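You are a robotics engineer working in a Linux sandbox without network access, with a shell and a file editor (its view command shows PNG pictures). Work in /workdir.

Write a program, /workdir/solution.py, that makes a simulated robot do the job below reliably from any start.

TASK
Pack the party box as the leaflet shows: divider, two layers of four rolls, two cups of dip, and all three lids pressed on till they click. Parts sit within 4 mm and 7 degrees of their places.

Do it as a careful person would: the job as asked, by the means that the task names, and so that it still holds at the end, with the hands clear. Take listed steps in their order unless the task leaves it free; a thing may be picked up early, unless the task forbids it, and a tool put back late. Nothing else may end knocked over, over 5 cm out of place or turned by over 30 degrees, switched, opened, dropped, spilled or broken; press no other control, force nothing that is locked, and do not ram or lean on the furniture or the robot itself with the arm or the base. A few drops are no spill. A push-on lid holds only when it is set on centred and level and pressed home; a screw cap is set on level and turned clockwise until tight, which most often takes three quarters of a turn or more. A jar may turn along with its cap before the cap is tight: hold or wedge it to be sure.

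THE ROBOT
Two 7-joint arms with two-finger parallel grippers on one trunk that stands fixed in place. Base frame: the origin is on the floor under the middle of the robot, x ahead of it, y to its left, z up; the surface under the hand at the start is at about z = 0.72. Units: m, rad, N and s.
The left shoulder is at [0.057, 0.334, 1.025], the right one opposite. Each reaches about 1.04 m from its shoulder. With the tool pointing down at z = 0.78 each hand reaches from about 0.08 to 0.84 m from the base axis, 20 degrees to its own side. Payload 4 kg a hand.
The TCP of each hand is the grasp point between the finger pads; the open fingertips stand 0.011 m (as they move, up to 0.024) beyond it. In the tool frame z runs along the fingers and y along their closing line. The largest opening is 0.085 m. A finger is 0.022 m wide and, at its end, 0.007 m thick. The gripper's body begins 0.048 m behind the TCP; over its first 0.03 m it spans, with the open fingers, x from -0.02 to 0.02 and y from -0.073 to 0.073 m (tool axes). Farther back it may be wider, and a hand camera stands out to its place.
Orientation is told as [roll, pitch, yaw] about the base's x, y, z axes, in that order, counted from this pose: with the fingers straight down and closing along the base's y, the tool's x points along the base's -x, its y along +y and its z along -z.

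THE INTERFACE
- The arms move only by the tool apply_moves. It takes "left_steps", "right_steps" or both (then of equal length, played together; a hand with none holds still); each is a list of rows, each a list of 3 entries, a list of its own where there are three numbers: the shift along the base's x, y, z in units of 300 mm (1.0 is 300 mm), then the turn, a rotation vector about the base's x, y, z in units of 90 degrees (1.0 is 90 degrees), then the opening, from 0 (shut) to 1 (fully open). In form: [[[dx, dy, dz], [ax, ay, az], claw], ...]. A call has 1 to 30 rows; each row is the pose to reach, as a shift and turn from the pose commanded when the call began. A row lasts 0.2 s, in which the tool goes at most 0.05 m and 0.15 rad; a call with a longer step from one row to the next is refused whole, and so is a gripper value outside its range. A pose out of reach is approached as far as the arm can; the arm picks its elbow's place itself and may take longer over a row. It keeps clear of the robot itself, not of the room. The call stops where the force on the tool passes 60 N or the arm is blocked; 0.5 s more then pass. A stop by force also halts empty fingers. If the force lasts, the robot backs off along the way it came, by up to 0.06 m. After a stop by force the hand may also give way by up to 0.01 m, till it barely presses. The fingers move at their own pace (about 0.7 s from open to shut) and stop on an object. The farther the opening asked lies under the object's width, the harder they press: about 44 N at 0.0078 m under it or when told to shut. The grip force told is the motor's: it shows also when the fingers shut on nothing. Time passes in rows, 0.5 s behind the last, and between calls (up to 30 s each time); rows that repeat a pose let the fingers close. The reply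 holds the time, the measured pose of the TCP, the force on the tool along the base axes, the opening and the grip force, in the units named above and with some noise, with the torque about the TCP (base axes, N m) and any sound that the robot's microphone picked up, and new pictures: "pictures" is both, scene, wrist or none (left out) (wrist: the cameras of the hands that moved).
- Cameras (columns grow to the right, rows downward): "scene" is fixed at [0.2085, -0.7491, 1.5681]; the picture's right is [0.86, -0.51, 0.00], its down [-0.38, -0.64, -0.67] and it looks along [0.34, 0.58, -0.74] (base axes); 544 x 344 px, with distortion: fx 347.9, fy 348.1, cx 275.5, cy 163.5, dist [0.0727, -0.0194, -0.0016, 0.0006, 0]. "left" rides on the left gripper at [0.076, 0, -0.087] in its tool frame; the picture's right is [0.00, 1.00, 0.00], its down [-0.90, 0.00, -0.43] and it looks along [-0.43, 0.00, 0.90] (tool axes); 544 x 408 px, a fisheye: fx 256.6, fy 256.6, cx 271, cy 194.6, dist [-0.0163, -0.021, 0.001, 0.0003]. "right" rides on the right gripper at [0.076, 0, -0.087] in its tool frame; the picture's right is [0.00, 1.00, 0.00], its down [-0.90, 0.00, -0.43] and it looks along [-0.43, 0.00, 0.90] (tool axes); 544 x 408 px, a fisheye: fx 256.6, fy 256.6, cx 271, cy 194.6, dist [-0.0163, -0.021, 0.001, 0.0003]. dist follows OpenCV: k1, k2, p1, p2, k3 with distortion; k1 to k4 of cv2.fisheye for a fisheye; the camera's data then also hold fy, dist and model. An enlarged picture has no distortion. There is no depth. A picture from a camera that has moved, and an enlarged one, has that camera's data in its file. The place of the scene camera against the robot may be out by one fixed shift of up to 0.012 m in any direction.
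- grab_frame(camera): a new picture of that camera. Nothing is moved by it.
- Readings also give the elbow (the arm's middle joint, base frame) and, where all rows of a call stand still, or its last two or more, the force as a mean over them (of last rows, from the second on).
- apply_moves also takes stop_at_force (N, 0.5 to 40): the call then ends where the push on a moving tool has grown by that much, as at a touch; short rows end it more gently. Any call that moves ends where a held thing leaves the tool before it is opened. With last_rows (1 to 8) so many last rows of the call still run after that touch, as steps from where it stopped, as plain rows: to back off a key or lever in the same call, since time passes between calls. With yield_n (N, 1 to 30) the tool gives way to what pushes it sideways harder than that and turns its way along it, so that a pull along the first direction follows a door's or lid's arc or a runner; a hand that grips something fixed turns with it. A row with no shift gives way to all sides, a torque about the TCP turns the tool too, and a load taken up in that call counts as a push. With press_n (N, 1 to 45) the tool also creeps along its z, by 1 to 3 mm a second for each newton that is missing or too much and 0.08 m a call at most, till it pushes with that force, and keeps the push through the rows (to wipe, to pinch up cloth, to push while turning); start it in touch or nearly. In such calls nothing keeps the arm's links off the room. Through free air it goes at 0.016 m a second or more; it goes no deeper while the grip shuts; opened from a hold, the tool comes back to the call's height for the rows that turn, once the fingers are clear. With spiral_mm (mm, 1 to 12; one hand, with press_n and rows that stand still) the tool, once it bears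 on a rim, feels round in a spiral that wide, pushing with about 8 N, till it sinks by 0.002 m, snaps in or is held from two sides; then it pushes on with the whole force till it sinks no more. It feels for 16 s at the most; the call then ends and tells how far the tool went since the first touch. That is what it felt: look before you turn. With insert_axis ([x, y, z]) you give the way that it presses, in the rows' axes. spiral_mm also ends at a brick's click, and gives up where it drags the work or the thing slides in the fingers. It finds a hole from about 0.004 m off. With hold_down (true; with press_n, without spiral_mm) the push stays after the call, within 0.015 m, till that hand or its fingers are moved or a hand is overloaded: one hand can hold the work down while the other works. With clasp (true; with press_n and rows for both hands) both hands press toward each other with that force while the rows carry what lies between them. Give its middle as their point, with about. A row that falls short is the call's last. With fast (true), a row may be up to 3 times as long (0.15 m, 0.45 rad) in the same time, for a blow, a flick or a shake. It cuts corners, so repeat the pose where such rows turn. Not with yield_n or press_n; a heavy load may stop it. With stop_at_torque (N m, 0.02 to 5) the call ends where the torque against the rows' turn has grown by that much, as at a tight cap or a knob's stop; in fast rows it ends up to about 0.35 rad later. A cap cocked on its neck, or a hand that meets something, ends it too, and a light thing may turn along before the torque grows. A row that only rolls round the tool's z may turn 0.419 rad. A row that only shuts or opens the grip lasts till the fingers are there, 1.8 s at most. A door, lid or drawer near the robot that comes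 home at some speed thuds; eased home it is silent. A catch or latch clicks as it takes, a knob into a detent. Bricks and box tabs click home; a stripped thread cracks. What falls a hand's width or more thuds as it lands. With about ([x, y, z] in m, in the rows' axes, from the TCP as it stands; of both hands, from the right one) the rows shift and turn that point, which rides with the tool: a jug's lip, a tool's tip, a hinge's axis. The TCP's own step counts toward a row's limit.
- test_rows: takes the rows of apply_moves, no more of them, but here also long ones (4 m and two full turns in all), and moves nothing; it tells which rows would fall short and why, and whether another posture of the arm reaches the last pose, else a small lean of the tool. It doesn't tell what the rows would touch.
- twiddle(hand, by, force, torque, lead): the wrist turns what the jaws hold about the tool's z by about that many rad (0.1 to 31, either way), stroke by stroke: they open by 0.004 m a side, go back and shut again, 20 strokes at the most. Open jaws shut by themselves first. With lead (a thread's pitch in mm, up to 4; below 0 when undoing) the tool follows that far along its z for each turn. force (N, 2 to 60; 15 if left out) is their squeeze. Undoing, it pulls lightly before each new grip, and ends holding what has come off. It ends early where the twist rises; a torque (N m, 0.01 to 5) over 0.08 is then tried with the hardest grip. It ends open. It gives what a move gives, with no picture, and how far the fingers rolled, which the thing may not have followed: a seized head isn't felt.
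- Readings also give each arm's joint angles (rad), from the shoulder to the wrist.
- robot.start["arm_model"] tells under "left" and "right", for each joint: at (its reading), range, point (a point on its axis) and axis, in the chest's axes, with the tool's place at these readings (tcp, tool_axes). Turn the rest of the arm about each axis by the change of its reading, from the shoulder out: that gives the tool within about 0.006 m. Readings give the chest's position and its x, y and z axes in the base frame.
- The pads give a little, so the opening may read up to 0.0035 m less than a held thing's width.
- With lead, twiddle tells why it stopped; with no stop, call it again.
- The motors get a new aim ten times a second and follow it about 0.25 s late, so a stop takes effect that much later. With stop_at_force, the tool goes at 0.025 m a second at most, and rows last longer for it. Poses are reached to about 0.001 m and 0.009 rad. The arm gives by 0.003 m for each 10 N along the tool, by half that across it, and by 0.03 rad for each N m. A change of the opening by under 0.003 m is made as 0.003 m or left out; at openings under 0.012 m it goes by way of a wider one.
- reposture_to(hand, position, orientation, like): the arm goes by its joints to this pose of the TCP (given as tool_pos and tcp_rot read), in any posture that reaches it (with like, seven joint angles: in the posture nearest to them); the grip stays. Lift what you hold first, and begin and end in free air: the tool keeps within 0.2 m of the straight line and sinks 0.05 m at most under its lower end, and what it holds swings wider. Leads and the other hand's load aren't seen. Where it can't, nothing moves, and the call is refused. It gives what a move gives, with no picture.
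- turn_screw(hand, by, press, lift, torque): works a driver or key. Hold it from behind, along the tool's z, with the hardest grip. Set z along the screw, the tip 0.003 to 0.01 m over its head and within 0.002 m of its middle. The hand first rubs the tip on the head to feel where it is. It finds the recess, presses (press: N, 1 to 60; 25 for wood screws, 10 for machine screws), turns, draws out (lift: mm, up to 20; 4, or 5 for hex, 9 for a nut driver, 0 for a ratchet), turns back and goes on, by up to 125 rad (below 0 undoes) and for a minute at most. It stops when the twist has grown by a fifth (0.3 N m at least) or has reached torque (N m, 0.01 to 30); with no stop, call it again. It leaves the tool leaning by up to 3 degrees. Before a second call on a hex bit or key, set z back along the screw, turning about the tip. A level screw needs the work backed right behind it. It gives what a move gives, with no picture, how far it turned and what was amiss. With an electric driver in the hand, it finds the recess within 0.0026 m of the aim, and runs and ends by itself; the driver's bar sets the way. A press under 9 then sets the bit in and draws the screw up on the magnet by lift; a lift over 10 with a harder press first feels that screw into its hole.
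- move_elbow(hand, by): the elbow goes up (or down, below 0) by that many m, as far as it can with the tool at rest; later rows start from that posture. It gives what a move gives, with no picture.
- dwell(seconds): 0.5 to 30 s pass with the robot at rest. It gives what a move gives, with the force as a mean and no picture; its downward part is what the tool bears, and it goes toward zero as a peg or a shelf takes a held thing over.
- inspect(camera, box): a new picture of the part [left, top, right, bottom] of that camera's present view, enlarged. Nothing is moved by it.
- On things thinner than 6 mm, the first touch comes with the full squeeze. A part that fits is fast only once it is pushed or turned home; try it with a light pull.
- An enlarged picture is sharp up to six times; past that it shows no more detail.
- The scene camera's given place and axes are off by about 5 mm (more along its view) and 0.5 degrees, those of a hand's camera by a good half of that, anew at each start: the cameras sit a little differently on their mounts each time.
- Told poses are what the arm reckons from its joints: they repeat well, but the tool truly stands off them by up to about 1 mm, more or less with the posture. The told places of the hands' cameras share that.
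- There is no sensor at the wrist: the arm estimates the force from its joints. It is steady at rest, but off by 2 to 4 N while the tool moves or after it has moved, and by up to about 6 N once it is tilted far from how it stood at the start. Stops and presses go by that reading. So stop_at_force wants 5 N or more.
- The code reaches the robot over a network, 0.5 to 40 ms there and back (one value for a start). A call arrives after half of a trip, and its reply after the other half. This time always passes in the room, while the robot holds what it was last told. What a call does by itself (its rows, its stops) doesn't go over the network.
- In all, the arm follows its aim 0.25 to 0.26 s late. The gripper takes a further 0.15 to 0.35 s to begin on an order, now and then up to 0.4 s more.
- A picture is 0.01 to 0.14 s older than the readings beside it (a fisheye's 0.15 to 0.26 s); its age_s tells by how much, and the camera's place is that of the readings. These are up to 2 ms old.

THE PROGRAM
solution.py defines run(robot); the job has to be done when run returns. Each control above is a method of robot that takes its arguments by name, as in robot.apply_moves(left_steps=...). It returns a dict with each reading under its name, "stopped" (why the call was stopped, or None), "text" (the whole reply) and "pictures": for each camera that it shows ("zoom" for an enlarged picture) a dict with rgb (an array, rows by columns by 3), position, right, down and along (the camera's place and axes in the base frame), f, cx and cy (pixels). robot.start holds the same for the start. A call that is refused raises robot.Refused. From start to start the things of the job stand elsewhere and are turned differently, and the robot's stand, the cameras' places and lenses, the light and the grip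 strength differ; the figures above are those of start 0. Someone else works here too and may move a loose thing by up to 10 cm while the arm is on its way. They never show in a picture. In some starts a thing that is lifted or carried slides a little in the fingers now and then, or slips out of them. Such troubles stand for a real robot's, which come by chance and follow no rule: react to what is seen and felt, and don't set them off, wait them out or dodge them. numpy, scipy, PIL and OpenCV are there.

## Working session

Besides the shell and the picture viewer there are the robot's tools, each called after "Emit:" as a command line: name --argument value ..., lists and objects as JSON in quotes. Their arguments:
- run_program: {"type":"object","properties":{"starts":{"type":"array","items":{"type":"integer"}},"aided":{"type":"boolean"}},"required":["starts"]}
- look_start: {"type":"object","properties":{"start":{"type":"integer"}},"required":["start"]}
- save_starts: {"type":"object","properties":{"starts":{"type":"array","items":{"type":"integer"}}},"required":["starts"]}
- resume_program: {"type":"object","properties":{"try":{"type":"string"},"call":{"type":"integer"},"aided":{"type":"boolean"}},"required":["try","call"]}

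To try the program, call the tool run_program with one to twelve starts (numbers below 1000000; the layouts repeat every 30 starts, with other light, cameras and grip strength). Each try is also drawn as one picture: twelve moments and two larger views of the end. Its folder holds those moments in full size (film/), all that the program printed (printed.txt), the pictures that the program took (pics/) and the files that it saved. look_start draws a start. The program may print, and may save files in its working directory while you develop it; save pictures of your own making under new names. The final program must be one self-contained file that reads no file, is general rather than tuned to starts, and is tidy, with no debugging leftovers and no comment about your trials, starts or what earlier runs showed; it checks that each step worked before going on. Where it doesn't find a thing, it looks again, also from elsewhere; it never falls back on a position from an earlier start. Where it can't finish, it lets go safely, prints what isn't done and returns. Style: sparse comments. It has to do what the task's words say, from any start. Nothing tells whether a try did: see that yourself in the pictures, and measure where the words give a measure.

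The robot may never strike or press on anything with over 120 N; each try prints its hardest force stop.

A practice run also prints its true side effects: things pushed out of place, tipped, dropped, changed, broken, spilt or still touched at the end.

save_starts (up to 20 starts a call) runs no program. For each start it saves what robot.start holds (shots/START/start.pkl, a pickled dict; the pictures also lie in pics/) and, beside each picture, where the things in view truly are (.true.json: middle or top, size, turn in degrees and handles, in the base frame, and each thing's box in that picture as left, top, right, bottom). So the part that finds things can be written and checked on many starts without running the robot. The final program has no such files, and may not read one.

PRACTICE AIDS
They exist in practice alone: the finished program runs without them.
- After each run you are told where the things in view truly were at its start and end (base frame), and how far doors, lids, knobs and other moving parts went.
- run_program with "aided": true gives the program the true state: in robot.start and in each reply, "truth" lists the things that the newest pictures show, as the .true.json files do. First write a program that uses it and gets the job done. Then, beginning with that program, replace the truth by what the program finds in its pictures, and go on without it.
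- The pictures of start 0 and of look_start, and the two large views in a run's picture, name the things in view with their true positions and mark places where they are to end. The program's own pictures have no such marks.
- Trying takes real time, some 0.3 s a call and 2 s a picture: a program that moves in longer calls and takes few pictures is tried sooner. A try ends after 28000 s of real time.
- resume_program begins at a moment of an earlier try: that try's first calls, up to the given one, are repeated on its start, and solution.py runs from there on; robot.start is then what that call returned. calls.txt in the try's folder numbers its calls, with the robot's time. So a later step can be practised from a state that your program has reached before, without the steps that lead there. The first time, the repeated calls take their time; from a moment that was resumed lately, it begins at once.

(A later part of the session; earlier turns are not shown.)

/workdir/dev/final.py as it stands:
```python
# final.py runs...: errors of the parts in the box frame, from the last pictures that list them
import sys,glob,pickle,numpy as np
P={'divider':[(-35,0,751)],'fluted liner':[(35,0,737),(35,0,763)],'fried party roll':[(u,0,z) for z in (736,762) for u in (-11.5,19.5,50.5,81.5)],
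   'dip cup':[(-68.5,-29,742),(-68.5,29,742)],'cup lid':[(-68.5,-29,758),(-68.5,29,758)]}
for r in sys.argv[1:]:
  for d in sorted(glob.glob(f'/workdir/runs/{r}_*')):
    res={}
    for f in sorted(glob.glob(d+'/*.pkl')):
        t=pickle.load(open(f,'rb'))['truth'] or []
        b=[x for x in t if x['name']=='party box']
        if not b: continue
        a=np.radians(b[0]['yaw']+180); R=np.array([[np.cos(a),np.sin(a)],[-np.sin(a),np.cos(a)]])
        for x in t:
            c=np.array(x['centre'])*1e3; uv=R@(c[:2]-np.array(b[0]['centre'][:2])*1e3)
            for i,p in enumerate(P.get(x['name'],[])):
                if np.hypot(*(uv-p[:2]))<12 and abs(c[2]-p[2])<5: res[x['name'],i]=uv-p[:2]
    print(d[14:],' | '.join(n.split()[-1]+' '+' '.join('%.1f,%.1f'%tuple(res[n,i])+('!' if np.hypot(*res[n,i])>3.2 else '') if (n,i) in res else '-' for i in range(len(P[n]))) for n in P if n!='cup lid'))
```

Emit:
run_program --starts '[61,63,65,66,67,68,69,70,71,72,73,74]' --aided true

```text
start 61: the program ran to its end; ended at 716 s after 582 calls; force stops 0; side effects: none; picture: runs/055_start61/film.png
truly, at the start (base frame, m): party box middle [0.435, -0.28, 0.751], turned -90.0 degrees; divider middle [0.357, -0.677, 0.751], turned -90.0 degrees; fluted liner middle [0.521, -0.486, 0.737], turned -90.0 degrees; fried party roll middle [0.518, 0.125, 0.734], turned -2.0 degrees; fried party roll middle [0.516, 0.07, 0.734], turned -2.0 degrees; fried party roll middle [0.515, 0.015, 0.734], turned -2.0 degrees; fried party roll middle [0.513, -0.04, 0.734], turned -2.0 degrees; fluted liner middle [0.52, -0.636, 0.737], turned -90.0 degrees; fried party roll middle [0.411, 0.128, 0.734], turned -2.0 degrees; fried party roll middle [0.409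, 0.073, 0.734], turned -2.0 degrees; fried party roll middle [0.408, 0.018, 0.734], turned -2.0 degrees; fried party roll middle [0.406, -0.037, 0.734], turned -2.0 degrees; dip cup middle [0.319, 0.125, 0.742], turned -92.0 degrees; dip cup middle [0.317, 0.052, 0.742], turned -92.0 degrees; cup lid middle [0.314, -0.021, 0.728], turned -92.0 degrees; cup lid middle [0.312, -0.094, 0.728], turned -92.0 degrees
truly, at the end (base frame, m): party box middle [0.437, -0.279, 0.751], turned -90.0 degrees; divider middle [0.438, -0.314, 0.751], turned -90.0 degrees; fluted liner middle [0.439, -0.244, 0.737], turned -90.0 degrees; fried party roll middle [0.437, -0.29, 0.762], turned 0.0 degrees; fried party roll middle [0.438, -0.229, 0.762], turned 0.0 degrees; fried party roll middle [0.438, -0.291, 0.736], turned 0.0 degrees; fried party roll middle [0.437, -0.229, 0.736], turned 1.0 degrees; fluted liner middle [0.437, -0.244, 0.763], turned -90.0 degrees; fried party roll middle [0.436, -0.197, 0.762], turned 0.0 degrees; fried party roll middle [0.438, -0.258, 0.762], turned -1.0 degrees; fried party roll middle [0.439, -0.199, 0.736], turned 0.0 degrees; fried party roll middle [0.436, -0.261, 0.736], turned 2.0 degrees; dip cup middle [0.409, -0.348, 0.742], turned -79.0 degrees; dip cup middle [0.467, -0.347, 0.742], turned -124.0 degrees; cup lid middle [0.409, -0.348, 0.758], turned -47.0 degrees; cup lid middle [0.467, -0.347, 0.758], turned -33.0 degrees
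The box is packed and all three lids clicked.

start 63: the program ran to its end; ended at 850 s after 669 calls; force stops 0; side effects: none; picture: runs/055_start63/film.png
truly, at the start (base frame, m): party box middle [0.385, -0.13, 0.751], turned -90.0 degrees; divider middle [0.307, -0.529, 0.751], turned -88.0 degrees; fluted liner middle [0.464, -0.332, 0.737], turned -88.0 degrees; fried party roll middle [0.458, 0.274, 0.734], turned 1.0 degrees; fried party roll middle [0.459, 0.219, 0.734], turned 1.0 degrees; fried party roll middle [0.46, 0.164, 0.734], turned 1.0 degrees; fried party roll middle [0.461, 0.109, 0.734], turned 1.0 degrees; fluted liner middle [0.469, -0.482, 0.737], turned -88.0 degrees; fried party roll middle [0.351, 0.273, 0.734], turned 1.0 degrees; fried party roll middle [0.352, 0.218, 0.734], turned 1.0 degrees; fried party roll middle [0.353, 0.163, 0.734], turned 1.0 degrees; fried party roll middle [0.354, 0.108, 0.734], turned 1.0 degrees; dip cup middle [0.259, 0.266, 0.742], turned -89.0 degrees; dip cup middle [0.26, 0.193, 0.742], turned -89.0 degrees; cup lid middle [0.261, 0.12, 0.728], turned -89.0 degrees; cup lid middle [0.262, 0.047, 0.728], turned -89.0 degrees
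truly, at the end (base frame, m): party box middle [0.387, -0.129, 0.751], turned -90.0 degrees; divider middle [0.387, -0.164, 0.751], turned -90.0 degrees; fluted liner middle [0.386, -0.094, 0.763], turned -90.0 degrees; fried party roll middle [0.386, -0.139, 0.762], turned 0.0 degrees; fried party roll middle [0.385, -0.079, 0.762], turned 0.0 degrees; fluted liner middle [0.388, -0.094, 0.737], turned -90.0 degrees; fried party roll middle [0.386, -0.048, 0.762], turned 1.0 degrees; fried party roll middle [0.388, -0.111, 0.762], turned 0.0 degrees; dip cup middle [0.359, -0.198, 0.742], turned -54.0 degrees; dip cup middle [0.418, -0.197, 0.742], turned -134.0 degrees; cup lid middle [0.359, -0.198, 0.758], turned -45.0 degrees; cup lid middle [0.418, -0.197, 0.758], turned -44.0 degrees; party box lid middle [0.387, -0.129, 0.789], turned -90.0 degrees
The box is packed and all three lids clicked.

start 65: the program ran to its end; ended at 820 s after 664 calls; force stops 0; side effects: none; picture: runs/055_start65/film.png
truly, at the start (base frame, m): party box middle [0.425, -0.233, 0.751], turned -85.0 degrees; divider middle [0.355, -0.637, 0.751], turned -90.0 degrees; fluted liner middle [0.518, -0.445, 0.737], turned -90.0 degrees; fried party roll middle [0.52, 0.179, 0.734], turned 2.0 degrees; fried party roll middle [0.522, 0.125, 0.734], turned 2.0 degrees; fried party roll middle [0.524, 0.07, 0.734], turned 2.0 degrees; fried party roll middle [0.526, 0.015, 0.734], turned 2.0 degrees; fluted liner middle [0.518, -0.595, 0.737], turned -90.0 degrees; fried party roll middle [0.413, 0.175, 0.734], turned 2.0 degrees; fried party roll middle [0.415, 0.121, 0.734], turned 2.0 degrees; fried party roll middle [0.417, 0.066, 0.734],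 turned 2.0 degrees; fried party roll middle [0.419, 0.011, 0.734], turned 2.0 degrees; dip cup middle [0.321, 0.166, 0.742], turned -88.0 degrees; dip cup middle [0.324, 0.093, 0.742], turned -88.0 degrees; cup lid middle [0.327, 0.02, 0.728], turned -88.0 degrees; cup lid middle [0.33, -0.053, 0.728], turned -88.0 degrees
truly, at the end (base frame, m): party box middle [0.428, -0.234, 0.751], turned -85.0 degrees; divider middle [0.431, -0.269, 0.751], turned -85.0 degrees; fluted liner middle [0.424, -0.198, 0.737], turned -85.0 degrees; fried party roll middle [0.428, -0.245, 0.762], turned 4.0 degrees; fried party roll middle [0.421, -0.184, 0.762], turned 6.0 degrees; fried party roll middle [0.428, -0.245, 0.736], turned 5.0 degrees; fried party roll middle [0.422, -0.182, 0.736], turned 5.0 degrees; fluted liner middle [0.424, -0.198, 0.763], turned -85.0 degrees; fried party roll middle [0.419, -0.154, 0.762], turned 5.0 degrees; fried party roll middle [0.428, -0.215, 0.762], turned 5.0 degrees; fried party roll middle [0.42, -0.153, 0.736], turned 5.0 degrees; fried party roll middle [0.426, -0.212, 0.736], turned 5.0 degrees; dip cup middle [0.463, -0.299, 0.742], turned -49.0 degrees; dip cup middle [0.403, -0.302, 0.742], turned -52.0 degrees; cup lid middle [0.463, -0.299, 0.758], turned -40.0 degrees; cup lid middle [0.403, -0.302, 0.758], turned -29.0 degrees
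The box is packed and all three lids clicked.

start 66: the program ran to its end; ended at 691 s after 551 calls; force stops 0; side effects: none; picture: runs/055_start66/film.png
truly, at the start (base frame, m): party box middle [0.483, -0.234, 0.751], turned -91.0 degrees; divider middle [0.41, -0.644, 0.751], turned -86.0 degrees; fluted liner middle [0.56, -0.441, 0.737], turned -86.0 degrees; fried party roll middle [0.559, 0.177, 0.734], turned 1.0 degrees; fried party roll middle [0.561, 0.122, 0.734], turned 1.0 degrees; fried party roll middle [0.562, 0.067, 0.734], turned 1.0 degrees; fried party roll middle [0.564, 0.012, 0.734], turned 1.0 degrees; fluted liner middle [0.57, -0.591, 0.737], turned -86.0 degrees; fried party roll middle [0.452, 0.174, 0.734], turned 1.0 degrees; fried party roll middle [0.454, 0.119, 0.734], turned 1.0 degrees; fried party roll middle [0.455, 0.064, 0.734], turned 1.0 degrees; fried party roll middle [0.457, 0.009, 0.734], turned 1.0 degrees; dip cup middle [0.361, 0.166, 0.742], turned -89.0 degrees; dip cup middle [0.363, 0.093, 0.742], turned -89.0 degrees; cup lid middle [0.364, 0.02, 0.728], turned -89.0 degrees; cup lid middle [0.366, -0.053, 0.728], turned -89.0 degrees
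truly, at the end (base frame, m): party box middle [0.486, -0.234, 0.751], turned -90.0 degrees; divider middle [0.486, -0.269, 0.751], turned -90.0 degrees; fluted liner middle [0.486, -0.2, 0.763], turned -90.0 degrees; fried party roll middle [0.487, -0.245, 0.762], turned -1.0 degrees; fried party roll middle [0.487, -0.215, 0.762], turned 0.0 degrees; fried party roll middle [0.486, -0.248, 0.736], turned -1.0 degrees; fried party roll middle [0.488, -0.183, 0.736], turned -1.0 degrees; fluted liner middle [0.486, -0.199, 0.737], turned -91.0 degrees; fried party roll middle [0.487, -0.184, 0.762], turned 0.0 degrees; fried party roll middle [0.487, -0.154, 0.762], turned 0.0 degrees; fried party roll middle [0.487, -0.155, 0.736], turned -1.0 degrees; fried party roll middle [0.487, -0.214, 0.736], turned -1.0 degrees; dip cup middle [0.515, -0.302, 0.742], turned -129.0 degrees; dip cup middle [0.456, -0.302, 0.742], turned -55.0 degrees; cup lid middle [0.456, -0.302, 0.758], turned -37.0 degrees; cup lid middle [0.515, -0.302, 0.758], turned -43.0 degrees
The box is packed and all three lids clicked.

start 67: the program ran to its end; ended at 889 s after 683 calls; force stops 0; side effects: none; picture: runs/055_start67/film.png
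truly, at the start (base frame, m): party box middle [0.517, -0.082, 0.751], turned -86.0 degrees; divider middle [0.455, -0.487, 0.751], turned -90.0 degrees; fluted liner middle [0.618, -0.295, 0.737], turned -90.0 degrees; fried party roll middle [0.621, 0.332, 0.734], turned 1.0 degrees; fried party roll middle [0.622, 0.277, 0.734], turned 1.0 degrees; fried party roll middle [0.623, 0.222, 0.734], turned 1.0 degrees; fried party roll middle [0.625, 0.167, 0.734], turned 1.0 degrees; fluted liner middle [0.618, -0.445, 0.737], turned -90.0 degrees; fried party roll middle [0.514, 0.329, 0.734], turned 1.0 degrees; fried party roll middle [0.515, 0.274, 0.734], turned 1.0 degrees; fried party roll middle [0.516, 0.219, 0.734], turned 1.0 degrees; fried party roll middle [0.518, 0.164, 0.734], turned 1.0 degrees; dip cup middle [0.422, 0.321, 0.742], turned -89.0 degrees; dip cup middle [0.424, 0.248, 0.742], turned -89.0 degrees; cup lid middle [0.425, 0.175, 0.728], turned -89.0 degrees; cup lid middle [0.427, 0.102, 0.728], turned -89.0 degrees
truly, at the end (base frame, m): party box middle [0.574, -0.063, 0.751], turned -84.0 degrees; divider middle [0.577, -0.097, 0.751], turned -84.0 degrees; fluted liner middle [0.569, -0.028, 0.763], turned -84.0 degrees; fried party roll middle [0.575, -0.074, 0.762], turned 6.0 degrees; fried party roll middle [0.569, -0.013, 0.762], turned 5.0 degrees; fluted liner middle [0.571, -0.027, 0.737], turned -84.0 degrees; fried party roll middle [0.564, 0.019, 0.762], turned 5.0 degrees; fried party roll middle [0.572, -0.044, 0.762], turned 6.0 degrees; dip cup middle [0.552, -0.134, 0.742], turned -73.0 degrees; dip cup middle [0.611, -0.128, 0.742], turned -124.0 degrees; cup lid middle [0.611, -0.128, 0.758], turned -37.0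 degrees; cup lid middle [0.552, -0.134, 0.758], turned -24.0 degrees; party box lid middle [0.574, -0.063, 0.789], turned -84.0 degrees
The box is packed and all three lids clicked.

start 68: the program ran to its end; ended at 771 s after 607 calls; force stops 0; side effects: none; picture: runs/055_start68/film.png
truly, at the start (base frame, m): party box middle [0.436, -0.247, 0.751], turned -88.0 degrees; divider middle [0.355, -0.637, 0.751], turned -90.0 degrees; fluted liner middle [0.518, -0.445, 0.737], turned -90.0 degrees; fried party roll middle [0.528, 0.178, 0.734], turned 0.0 degrees; fried party roll middle [0.529, 0.123, 0.734], turned 0.0 degrees; fried party roll middle [0.529, 0.068, 0.734], turned 0.0 degrees; fried party roll middle [0.53, 0.013, 0.734], turned 0.0 degrees; fluted liner middle [0.518, -0.595, 0.737], turned -90.0 degrees; fried party roll middle [0.421, 0.177, 0.734], turned 0.0 degrees; fried party roll middle [0.422, 0.122, 0.734], turned 0.0 degrees; fried party roll middle [0.422, 0.067, 0.734], turned 0.0 degrees; fried party roll middle [0.423, 0.012, 0.734], turned 0.0 degrees; dip cup middle [0.329, 0.17, 0.742], turned -90.0 degrees; dip cup middle [0.33, 0.097, 0.742], turned -90.0 degrees; cup lid middle [0.331, 0.024, 0.728], turned -90.0 degrees; cup lid middle [0.331, -0.049, 0.728], turned -90.0 degrees
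truly, at the end (base frame, m): party box middle [0.438, -0.248, 0.751], turned -88.0 degrees; divider middle [0.439, -0.282, 0.751], turned -88.0 degrees; fluted liner middle [0.436, -0.212, 0.763], turned -87.0 degrees; fried party roll middle [0.438, -0.26, 0.762], turned 3.0 degrees; fried party roll middle [0.435, -0.199, 0.762], turned 3.0 degrees; fried party roll middle [0.439, -0.261, 0.736], turned 2.0 degrees; fried party roll middle [0.436, -0.199, 0.736], turned 3.0 degrees; fluted liner middle [0.439, -0.213, 0.737], turned -88.0 degrees; fried party roll middle [0.434, -0.166, 0.762], turned 3.0 degrees; fried party roll middle [0.438, -0.227, 0.762], turned 3.0 degrees; fried party roll middle [0.435, -0.167, 0.736], turned 3.0 degrees; fried party roll middle [0.437, -0.229, 0.736], turned 2.0 degrees; dip cup middle [0.471, -0.314, 0.742], turned -119.0 degrees; dip cup middle [0.412, -0.317, 0.742], turned -52.0 degrees; cup lid middle [0.412, -0.317, 0.758], turned -42.0 degrees; cup lid middle [0.471, -0.314, 0.758], turned -29.0 degrees
The box is packed and all three lids clicked.

start 69: the program ran to its end; ended at 743 s after 589 calls; force stops 0; side effects: none; picture: runs/055_start69/film.png
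truly, at the start (base frame, m): party box middle [0.522, -0.188, 0.751], turned -87.0 degrees; divider middle [0.455, -0.587, 0.751], turned -90.0 degrees; fluted liner middle [0.618, -0.395, 0.737], turned -90.0 degrees; fried party roll middle [0.603, 0.234, 0.734], turned 0.0 degrees; fried party roll middle [0.603, 0.179, 0.734], turned 0.0 degrees; fried party roll middle [0.603, 0.124, 0.734], turned 0.0 degrees; fried party roll middle [0.603, 0.069, 0.734], turned 0.0 degrees; fluted liner middle [0.618, -0.545, 0.737], turned -90.0 degrees; fried party roll middle [0.496, 0.234, 0.734], turned 0.0 degrees; fried party roll middle [0.496, 0.179, 0.734], turned 0.0 degrees; fried party roll middle [0.496, 0.124, 0.734], turned 0.0 degrees; fried party roll middle [0.496, 0.069, 0.734], turned 0.0 degrees; dip cup middle [0.404, 0.227, 0.742], turned -90.0 degrees; dip cup middle [0.404, 0.154, 0.742], turned -90.0 degrees; cup lid middle [0.404, 0.081, 0.728], turned -90.0 degrees; cup lid middle [0.405, 0.008, 0.728], turned -90.0 degrees
truly, at the end (base frame, m): party box middle [0.523, -0.187, 0.751], turned -87.0 degrees; divider middle [0.525, -0.222, 0.751], turned -87.0 degrees; fluted liner middle [0.521, -0.152, 0.737], turned -87.0 degrees; fried party roll middle [0.524, -0.199, 0.762], turned 3.0 degrees; fried party roll middle [0.521, -0.138, 0.762], turned 3.0 degrees; fried party roll middle [0.522, -0.166, 0.762], turned 3.0 degrees; fluted liner middle [0.522, -0.152, 0.763], turned -86.0 degrees; fried party roll middle [0.519, -0.107, 0.762], turned 4.0 degrees; dip cup middle [0.498, -0.257, 0.742], turned -86.0 degrees; dip cup middle [0.556, -0.254, 0.742], turned -131.0 degrees; cup lid middle [0.498, -0.257, 0.758], turned -42.0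 degrees; cup lid middle [0.556, -0.254, 0.758], turned -28.0 degrees; party box lid middle [0.523, -0.187, 0.789], turned -87.0 degrees
The box is packed and all three lids clicked.

start 70: the program ran to its end; ended at 758 s after 599 calls; force stops 0; side effects: none; picture: runs/055_start70/film.png
truly, at the start (base frame, m): party box middle [0.419, -0.181, 0.751], turned -93.0 degrees; divider middle [0.355, -0.587, 0.751], turned -90.0 degrees; fluted liner middle [0.518, -0.395, 0.737], turned -90.0 degrees; fried party roll middle [0.517, 0.225, 0.734], turned 0.0 degrees; fried party roll middle [0.517, 0.17, 0.734], turned 0.0 degrees; fried party roll middle [0.517, 0.115, 0.734], turned 0.0 degrees; fried party roll middle [0.517, 0.06, 0.734], turned 0.0 degrees; fluted liner middle [0.518, -0.545, 0.737], turned -90.0 degrees; fried party roll middle [0.41, 0.225, 0.734], turned 0.0 degrees; fried party roll middle [0.41, 0.17, 0.734], turned 0.0 degrees; fried party roll middle [0.41, 0.115, 0.734], turned 0.0 degrees; fried party roll middle [0.41, 0.06, 0.734], turned 0.0 degrees; dip cup middle [0.318, 0.219, 0.742], turned -90.0 degrees; dip cup middle [0.318, 0.146, 0.742], turned -90.0 degrees; cup lid middle [0.318, 0.073, 0.728], turned -90.0 degrees; cup lid middle [0.318, 0.0, 0.728], turned -90.0 degrees
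truly, at the end (base frame, m): party box middle [0.421, -0.18, 0.751], turned -93.0 degrees; divider middle [0.42, -0.215, 0.751], turned -93.0 degrees; fluted liner middle [0.424, -0.146, 0.763], turned -93.0 degrees; fried party roll middle [0.42, -0.191, 0.762], turned -2.0 degrees; fried party roll middle [0.422, -0.131, 0.762], turned -3.0 degrees; fluted liner middle [0.422, -0.146, 0.737], turned -92.0 degrees; fried party roll middle [0.426, -0.1, 0.762], turned -3.0 degrees; fried party roll middle [0.421, -0.161, 0.762], turned -3.0 degrees; dip cup middle [0.447, -0.249, 0.742], turned -138.0 degrees; dip cup middle [0.389, -0.247, 0.742], turned -58.0 degrees; cup lid middle [0.447, -0.249, 0.758], turned -60.0 degrees; cup lid middle [0.389, -0.247, 0.758], turned -137.0 degrees; party box lid middle [0.421, -0.18, 0.789], turned -93.0 degrees
The box is packed and all three lids clicked.

start 71: the program ran to its end; ended at 1160 s after 1031 calls; force stops 0; side effects: none; picture: runs/055_start71/film.png
truly, at the start (base frame, m): party box middle [0.421, -0.185, 0.751], turned -85.0 degrees; divider middle [0.357, -0.579, 0.751], turned -91.0 degrees; fluted liner middle [0.523, -0.389, 0.737], turned -91.0 degrees; fried party roll middle [0.52, 0.225, 0.734], turned 3.0 degrees; fried party roll middle [0.523, 0.17, 0.734], turned 3.0 degrees; fried party roll middle [0.526, 0.115, 0.734], turned 3.0 degrees; fried party roll middle [0.529, 0.06, 0.734], turned 3.0 degrees; fluted liner middle [0.521, -0.539, 0.737], turned -91.0 degrees; fried party roll middle [0.413, 0.219, 0.734], turned 3.0 degrees; fried party roll middle [0.416, 0.164, 0.734], turned 3.0 degrees; fried party roll middle [0.419, 0.11, 0.734], turned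 3.0 degrees; fried party roll middle [0.422, 0.055, 0.734], turned 3.0 degrees; dip cup middle [0.322, 0.208, 0.742], turned -87.0 degrees; dip cup middle [0.325, 0.135, 0.742], turned -87.0 degrees; cup lid middle [0.329, 0.063, 0.728], turned -87.0 degrees; cup lid middle [0.333, -0.01, 0.728], turned -87.0 degrees
truly, at the end (base frame, m): party box middle [0.422, -0.206, 0.751], turned -87.0 degrees; divider middle [0.423, -0.241, 0.751], turned -88.0 degrees; fluted liner middle [0.421, -0.17, 0.737], turned -87.0 degrees; fried party roll middle [0.42, -0.126, 0.762], turned 2.0 degrees; fluted liner middle [0.42, -0.171, 0.763], turned -87.0 degrees; fried party roll middle [0.421, -0.185, 0.762], turned 2.0 degrees; fried party roll middle [0.423, -0.218, 0.762], turned 3.0 degrees; fried party roll middle [0.421, -0.156, 0.762], turned 2.0 degrees; dip cup middle [0.455, -0.275, 0.742], turned -128.0 degrees; dip cup middle [0.396, -0.276, 0.742], turned -53.0 degrees; cup lid middle [0.396, -0.276, 0.758], turned -39.0 degrees; cup lid middle [0.455, -0.275, 0.758], turned -39.0 degrees; party box lid middle [0.422, -0.206, 0.789], turned -88.0 degrees
The box is packed and all three lids clicked.

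start 72: the program ran to its end; ended at 721 s after 579 calls; force stops 0; side effects: none; picture: runs/055_start72/film.png
truly, at the start (base frame, m): party box middle [0.383, -0.193, 0.751], turned -94.0 degrees; divider middle [0.305, -0.587, 0.751], turned -90.0 degrees; fluted liner middle [0.468, -0.395, 0.737], turned -90.0 degrees; fried party roll middle [0.463, 0.232, 0.734], turned 0.0 degrees; fried party roll middle [0.463, 0.177, 0.734], turned 0.0 degrees; fried party roll middle [0.463, 0.122, 0.734], turned 0.0 degrees; fried party roll middle [0.463, 0.067, 0.734], turned 0.0 degrees; fluted liner middle [0.468, -0.545, 0.737], turned -90.0 degrees; fried party roll middle [0.356, 0.232, 0.734], turned 0.0 degrees; fried party roll middle [0.356, 0.177, 0.734], turned 0.0 degrees; fried party roll middle [0.356, 0.122, 0.734], turned 0.0 degrees; fried party roll middle [0.356, 0.067, 0.734], turned 0.0 degrees; dip cup middle [0.264, 0.227, 0.742], turned -90.0 degrees; dip cup middle [0.264, 0.154, 0.742], turned -90.0 degrees; cup lid middle [0.264, 0.081, 0.728], turned -90.0 degrees; cup lid middle [0.264, 0.008, 0.728], turned -90.0 degrees
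truly, at the end (base frame, m): party box middle [0.385, -0.193, 0.751], turned -94.0 degrees; divider middle [0.382, -0.228, 0.751], turned -94.0 degrees; fluted liner middle [0.387, -0.158, 0.763], turned -94.0 degrees; fried party roll middle [0.386, -0.205, 0.762], turned -4.0 degrees; fried party roll middle [0.388, -0.143, 0.762], turned -4.0 degrees; fried party roll middle [0.382, -0.203, 0.736], turned -4.0 degrees; fried party roll middle [0.389, -0.143, 0.736], turned -5.0 degrees; fluted liner middle [0.387, -0.158, 0.737], turned -94.0 degrees; fried party roll middle [0.39, -0.113, 0.762], turned -4.0 degrees; fried party roll middle [0.387, -0.176, 0.762], turned -4.0 degrees; fried party roll middle [0.39, -0.113, 0.736], turned -5.0 degrees; fried party roll middle [0.385, -0.173, 0.736], turned -6.0 degrees; dip cup middle [0.411, -0.262, 0.742], turned -139.0 degrees; dip cup middle [0.352, -0.26, 0.742], turned -59.0 degrees; cup lid middle [0.352, -0.26, 0.758], turned -49.0 degrees; cup lid middle [0.411, -0.262, 0.758], turned -36.0 degrees
The box is packed and all three lids clicked.

start 73: the program ran to its end; ended at 746 s after 585 calls; force stops 0; side effects: none; picture: runs/055_start73/film.png
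truly, at the start (base frame, m): party box middle [0.52, -0.136, 0.751], turned -92.0 degrees; divider middle [0.455, -0.537, 0.751], turned -90.0 degrees; fluted liner middle [0.618, -0.345, 0.737], turned -90.0 degrees; fried party roll middle [0.605, 0.277, 0.734], turned 3.0 degrees; fried party roll middle [0.608, 0.222, 0.734], turned 3.0 degrees; fried party roll middle [0.611, 0.167, 0.734], turned 3.0 degrees; fried party roll middle [0.614, 0.112, 0.734], turned 3.0 degrees; fluted liner middle [0.618, -0.495, 0.737], turned -90.0 degrees; fried party roll middle [0.498, 0.271, 0.734], turned 3.0 degrees; fried party roll middle [0.501, 0.216, 0.734], turned 3.0 degrees; fried party roll middle [0.504, 0.161, 0.734], turned 3.0 degrees; fried party roll middle [0.507, 0.106, 0.734], turned 3.0 degrees; dip cup middle [0.407, 0.26, 0.742], turned -87.0 degrees; dip cup middle [0.411, 0.187, 0.742], turned -87.0 degrees; cup lid middle [0.415, 0.114, 0.728], turned -87.0 degrees; cup lid middle [0.419, 0.041, 0.728], turned -87.0 degrees
truly, at the end (base frame, m): party box middle [0.524, -0.135, 0.751], turned -92.0 degrees; divider middle [0.523, -0.169, 0.751], turned -92.0 degrees; fluted liner middle [0.524, -0.099, 0.763], turned -92.0 degrees; fried party roll middle [0.522, -0.146, 0.762], turned -2.0 degrees; fried party roll middle [0.525, -0.085, 0.762], turned -2.0 degrees; fluted liner middle [0.525, -0.1, 0.737], turned -91.0 degrees; fried party roll middle [0.526, -0.055, 0.762], turned -1.0 degrees; fried party roll middle [0.526, -0.115, 0.762], turned -4.0 degrees; dip cup middle [0.493, -0.201, 0.742], turned -58.0 degrees; dip cup middle [0.552, -0.204, 0.742], turned -132.0 degrees; cup lid middle [0.552, -0.204, 0.758], turned -133.0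 degrees; cup lid middle [0.493, -0.201, 0.758], turned -148.0 degrees; party box lid middle [0.524, -0.135, 0.789], turned -92.0 degrees
The box is packed and all three lids clicked.

start 74: the program ran to its end; ended at 721 s after 580 calls; force stops 0; side effects: none; picture: runs/055_start74/film.png
truly, at the start (base frame, m): party box middle [0.583, -0.242, 0.751], turned -93.0 degrees; divider middle [0.505, -0.637, 0.751], turned -90.0 degrees; fluted liner middle [0.668, -0.445, 0.737], turned -90.0 degrees; fried party roll middle [0.667, 0.175, 0.734], turned 0.0 degrees; fried party roll middle [0.667, 0.12, 0.734], turned 0.0 degrees; fried party roll middle [0.667, 0.065, 0.734], turned 0.0 degrees; fried party roll middle [0.667, 0.01, 0.734], turned 0.0 degrees; fluted liner middle [0.668, -0.595, 0.737], turned -90.0 degrees; fried party roll middle [0.56, 0.175, 0.734], turned 0.0 degrees; fried party roll middle [0.56, 0.12, 0.734], turned 0.0 degrees; fried party roll middle [0.56, 0.065, 0.734], turned 0.0 degrees; fried party roll middle [0.56, 0.01, 0.734], turned 0.0 degrees; dip cup middle [0.468, 0.169, 0.742], turned -90.0 degrees; dip cup middle [0.468, 0.096, 0.742], turned -90.0 degrees; cup lid middle [0.468, 0.023, 0.728], turned -90.0 degrees; cup lid middle [0.468, -0.05, 0.728], turned -90.0 degrees
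truly, at the end (base frame, m): party box middle [0.589, -0.242, 0.751], turned -93.0 degrees; divider middle [0.586, -0.277, 0.751], turned -93.0 degrees; fluted liner middle [0.589, -0.206, 0.763], turned -93.0 degrees; fried party roll middle [0.588, -0.254, 0.762], turned -3.0 degrees; fried party roll middle [0.593, -0.162, 0.762], turned -3.0 degrees; fried party roll middle [0.591, -0.193, 0.762], turned -3.0 degrees; fluted liner middle [0.59, -0.208, 0.737], turned -93.0 degrees; fried party roll middle [0.588, -0.221, 0.762], turned -4.0 degrees; dip cup middle [0.555, -0.309, 0.742], turned -93.0 degrees; dip cup middle [0.615, -0.312, 0.742], turned -138.0 degrees; cup lid middle [0.615, -0.312, 0.758], turned -137.0 degrees; cup lid middle [0.555, -0.309, 0.758], turned -151.0 degrees; party box lid middle [0.589, -0.242, 0.789], turned -93.0 degrees
The box is packed and all three lids clicked.
```

```bash
cd /workdir; python dev/final.py 055 | grep '!' | cut -c1-200; for d in runs/055_*; do echo $d tries $(grep -c "  try" $d/log.txt) snaps $(grep -c "HEARD.*\(snap\|click\)" $d/log.txt) slips $(grep -c SLIP $d/log.txt) miss $(grep -c MISSING $d/log.txt) nudges $(grep -c nudge $d/log.txt) $(grep "CHECK box lid" $d/log.txt | tail -1 | cut -c18-70); done; grep -v "STOP st" runs/055_start71/log.txt | sed -n 8,62p | cut -c1-110 | awk '/  try/{printf "(%s,%s)%s ",$3,$4,$5;next}{print}'; ls runs/055_start72/film
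```

```text
055_start65 divider -0.1,0.1 | liner 1.2,0.8 1.2,0.8 | roll 0.5,1.0 2.6,0.1 1.8,1.4 -0.1,0.9 0.5,1.0 -0.6,-1.7 -0.1,2.6 -1.0,2.0 | cup 0.7,-0.2 2.9,1.8!
runs/055_start61 tries 1 snaps 3 slips 0 miss 0 nudges 2 [ 1.1 -1.8 16.9] [0.1 0.2 0. ] 0.98 true
runs/055_start63 tries 1 snaps 3 slips 1 miss 0 nudges 5 [ 0.3 -1.2 17.2] [0.1 0. 0. ] 1.0 true
runs/055_start65 tries 1 snaps 3 slips 1 miss 0 nudges 7 [ 0.4 -1.5 17.2] [-0.2 -0.1 0. ] 1.0 true
runs/055_start66 tries 1 snaps 3 slips 0 miss 0 nudges 1 [ 0.6 -1. 17.2] [0. 0.3 0. ] 0.97 true
runs/055_start67 tries 1 snaps 3 slips 0 miss 0 nudges 9 [-0.1 -0.7 17.4] [-0.1 -0.1 0. ] 1.0 true
runs/055_start68 tries 2 snaps 3 slips 1 miss 0 nudges 2 [ 0. -0.6 17.1] [-0.1 0.1 0. ] 0.97 true
runs/055_start69 tries 2 snaps 3 slips 0 miss 0 nudges 1 [-0.1 -0.9 17.1] [ 0.1 -0.1 0. ] 1.0 true
runs/055_start70 tries 3 snaps 3 slips 0 miss 0 nudges 1 [-0.7 -0.8 17.4] [0.3 0.1 0. ] 0.95 true
runs/055_start71 tries 33 snaps 3 slips 1 miss 0 nudges 0 [-0. -0.9 16.9] [-0.2 0.2 0. ] 0.87 true
runs/055_start72 tries 1 snaps 3 slips 0 miss 0 nudges 3 [ 1. -0.8 17.1] [-0.1 0.2 0. ] 0.92 true
runs/055_start73 tries 1 snaps 3 slips 1 miss 0 nudges 0 [-0.1 -1.8 17.2] [-0. 0. 0.] 0.99 true
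runs/055_start74 tries 1 snaps 3 slips 0 miss 0 nudges 0 [ 0.6 -2. 17.2] [-0.3 0. 0. ] 0.99 true
013 ribs [[90, 90, 90, 90, 90, 90], [-7, -4, -5, -5, -6, -3]]
013 == divider 42.6
013 sighted divider 0 []
015 sighted divider 1 [[356.6 -579.7 778.0 a-0.5 s1.00]]
015   elbow right 14 [-29.   7.   8.]
017   top -0.3
017 near divider [356.4 -578.6 778.0 a179.2 s1.00] [-0.4  0.3  0. ] pitch 0
017 grip 0.0029 37.2
018 held divider [2.5 0.1 0. ] [-1.2 -8.   0. ] 0.99
019 lowered -1.3 [ 1.4 -0.1 -0.1] False
(0.0,0.0)773.3 (0.0,0.0)773.0 (0.0,0.5)773.4 (0.0,-0.5)773.1 (0.4,0.4)772.7 (-0.4,-0.4)772.5 033 lowered -1.4 [0.8 0.8 0.3] False
(0.0,0.0)772.5 (0.4,0.9)772.5 (0.4,-0.09999999999999998)772.7 (-0.4,0.09999999999999998)773.0 (-0.4,-0.9)772.3 (0.0,1.0)772.6 047 lowered -1.7 [ 0.3 -1.1 -1.1] False
(0.0,0.0)772.1 (0.0,-1.0)771.7 (0.4,1.4)771.8 (-0.4,-1.4)771.6 (0.4,-0.6)771.5 (-0.4,0.6)771.3 061 lowered -1.1 [ 0.2 -1.1  0.6] False
(0.0,0.0)771.9 (0.0,1.5)771.3 (0.0,-1.5)771.3 (0.4,1.9)770.9 (0.4,-1.1)771.2 (-0.4,1.1)771.0 075 lowered -1.7 [ 0.4 -0.5  0.6] False
(0.0,0.0)771.3 079 held divider [ 1.6 -0.1 -0. ] [-0.4  0.   0. ] 1.0
(-0.4,-1.9)770.7 079 lowered 12.5 [ 0.5 -0.3  1.5] True
079 SLIP divider [ 0.3585 -0.5777  0.8321] False
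081   top 0.2
081 near divider [366.2 -581.5 778.0 a180.2 s0.80] [-1.3 -0.3  0. ] pitch 0
081 grip 0.0033 36.6
082 search box 0.19 [419.5 -191.6 782.0 a92.2 s0.67] [[420.1 -205.4 782.0 a92.2 s0.97]]
082 box [420.1 -205.4 782.0 a92.2 s0.00] 19.382078922861364
083 lowered -1.4 [-0.6  0.1  0.7] False
(0.0,0.0)773.3 (0.0,0.0)772.9 (0.0,0.5)772.1 (0.0,-0.5)773.5 (0.4,0.4)773.4 (-0.4,-0.4)772.9 00_0s.png
01_31s.png
02_71s.png
03_101s.png
04_134s.png
05_168s.png
06_236s.png
07_295s.png
08_366s.png
09_452s.png
10_625s.png
11_721s.png
```

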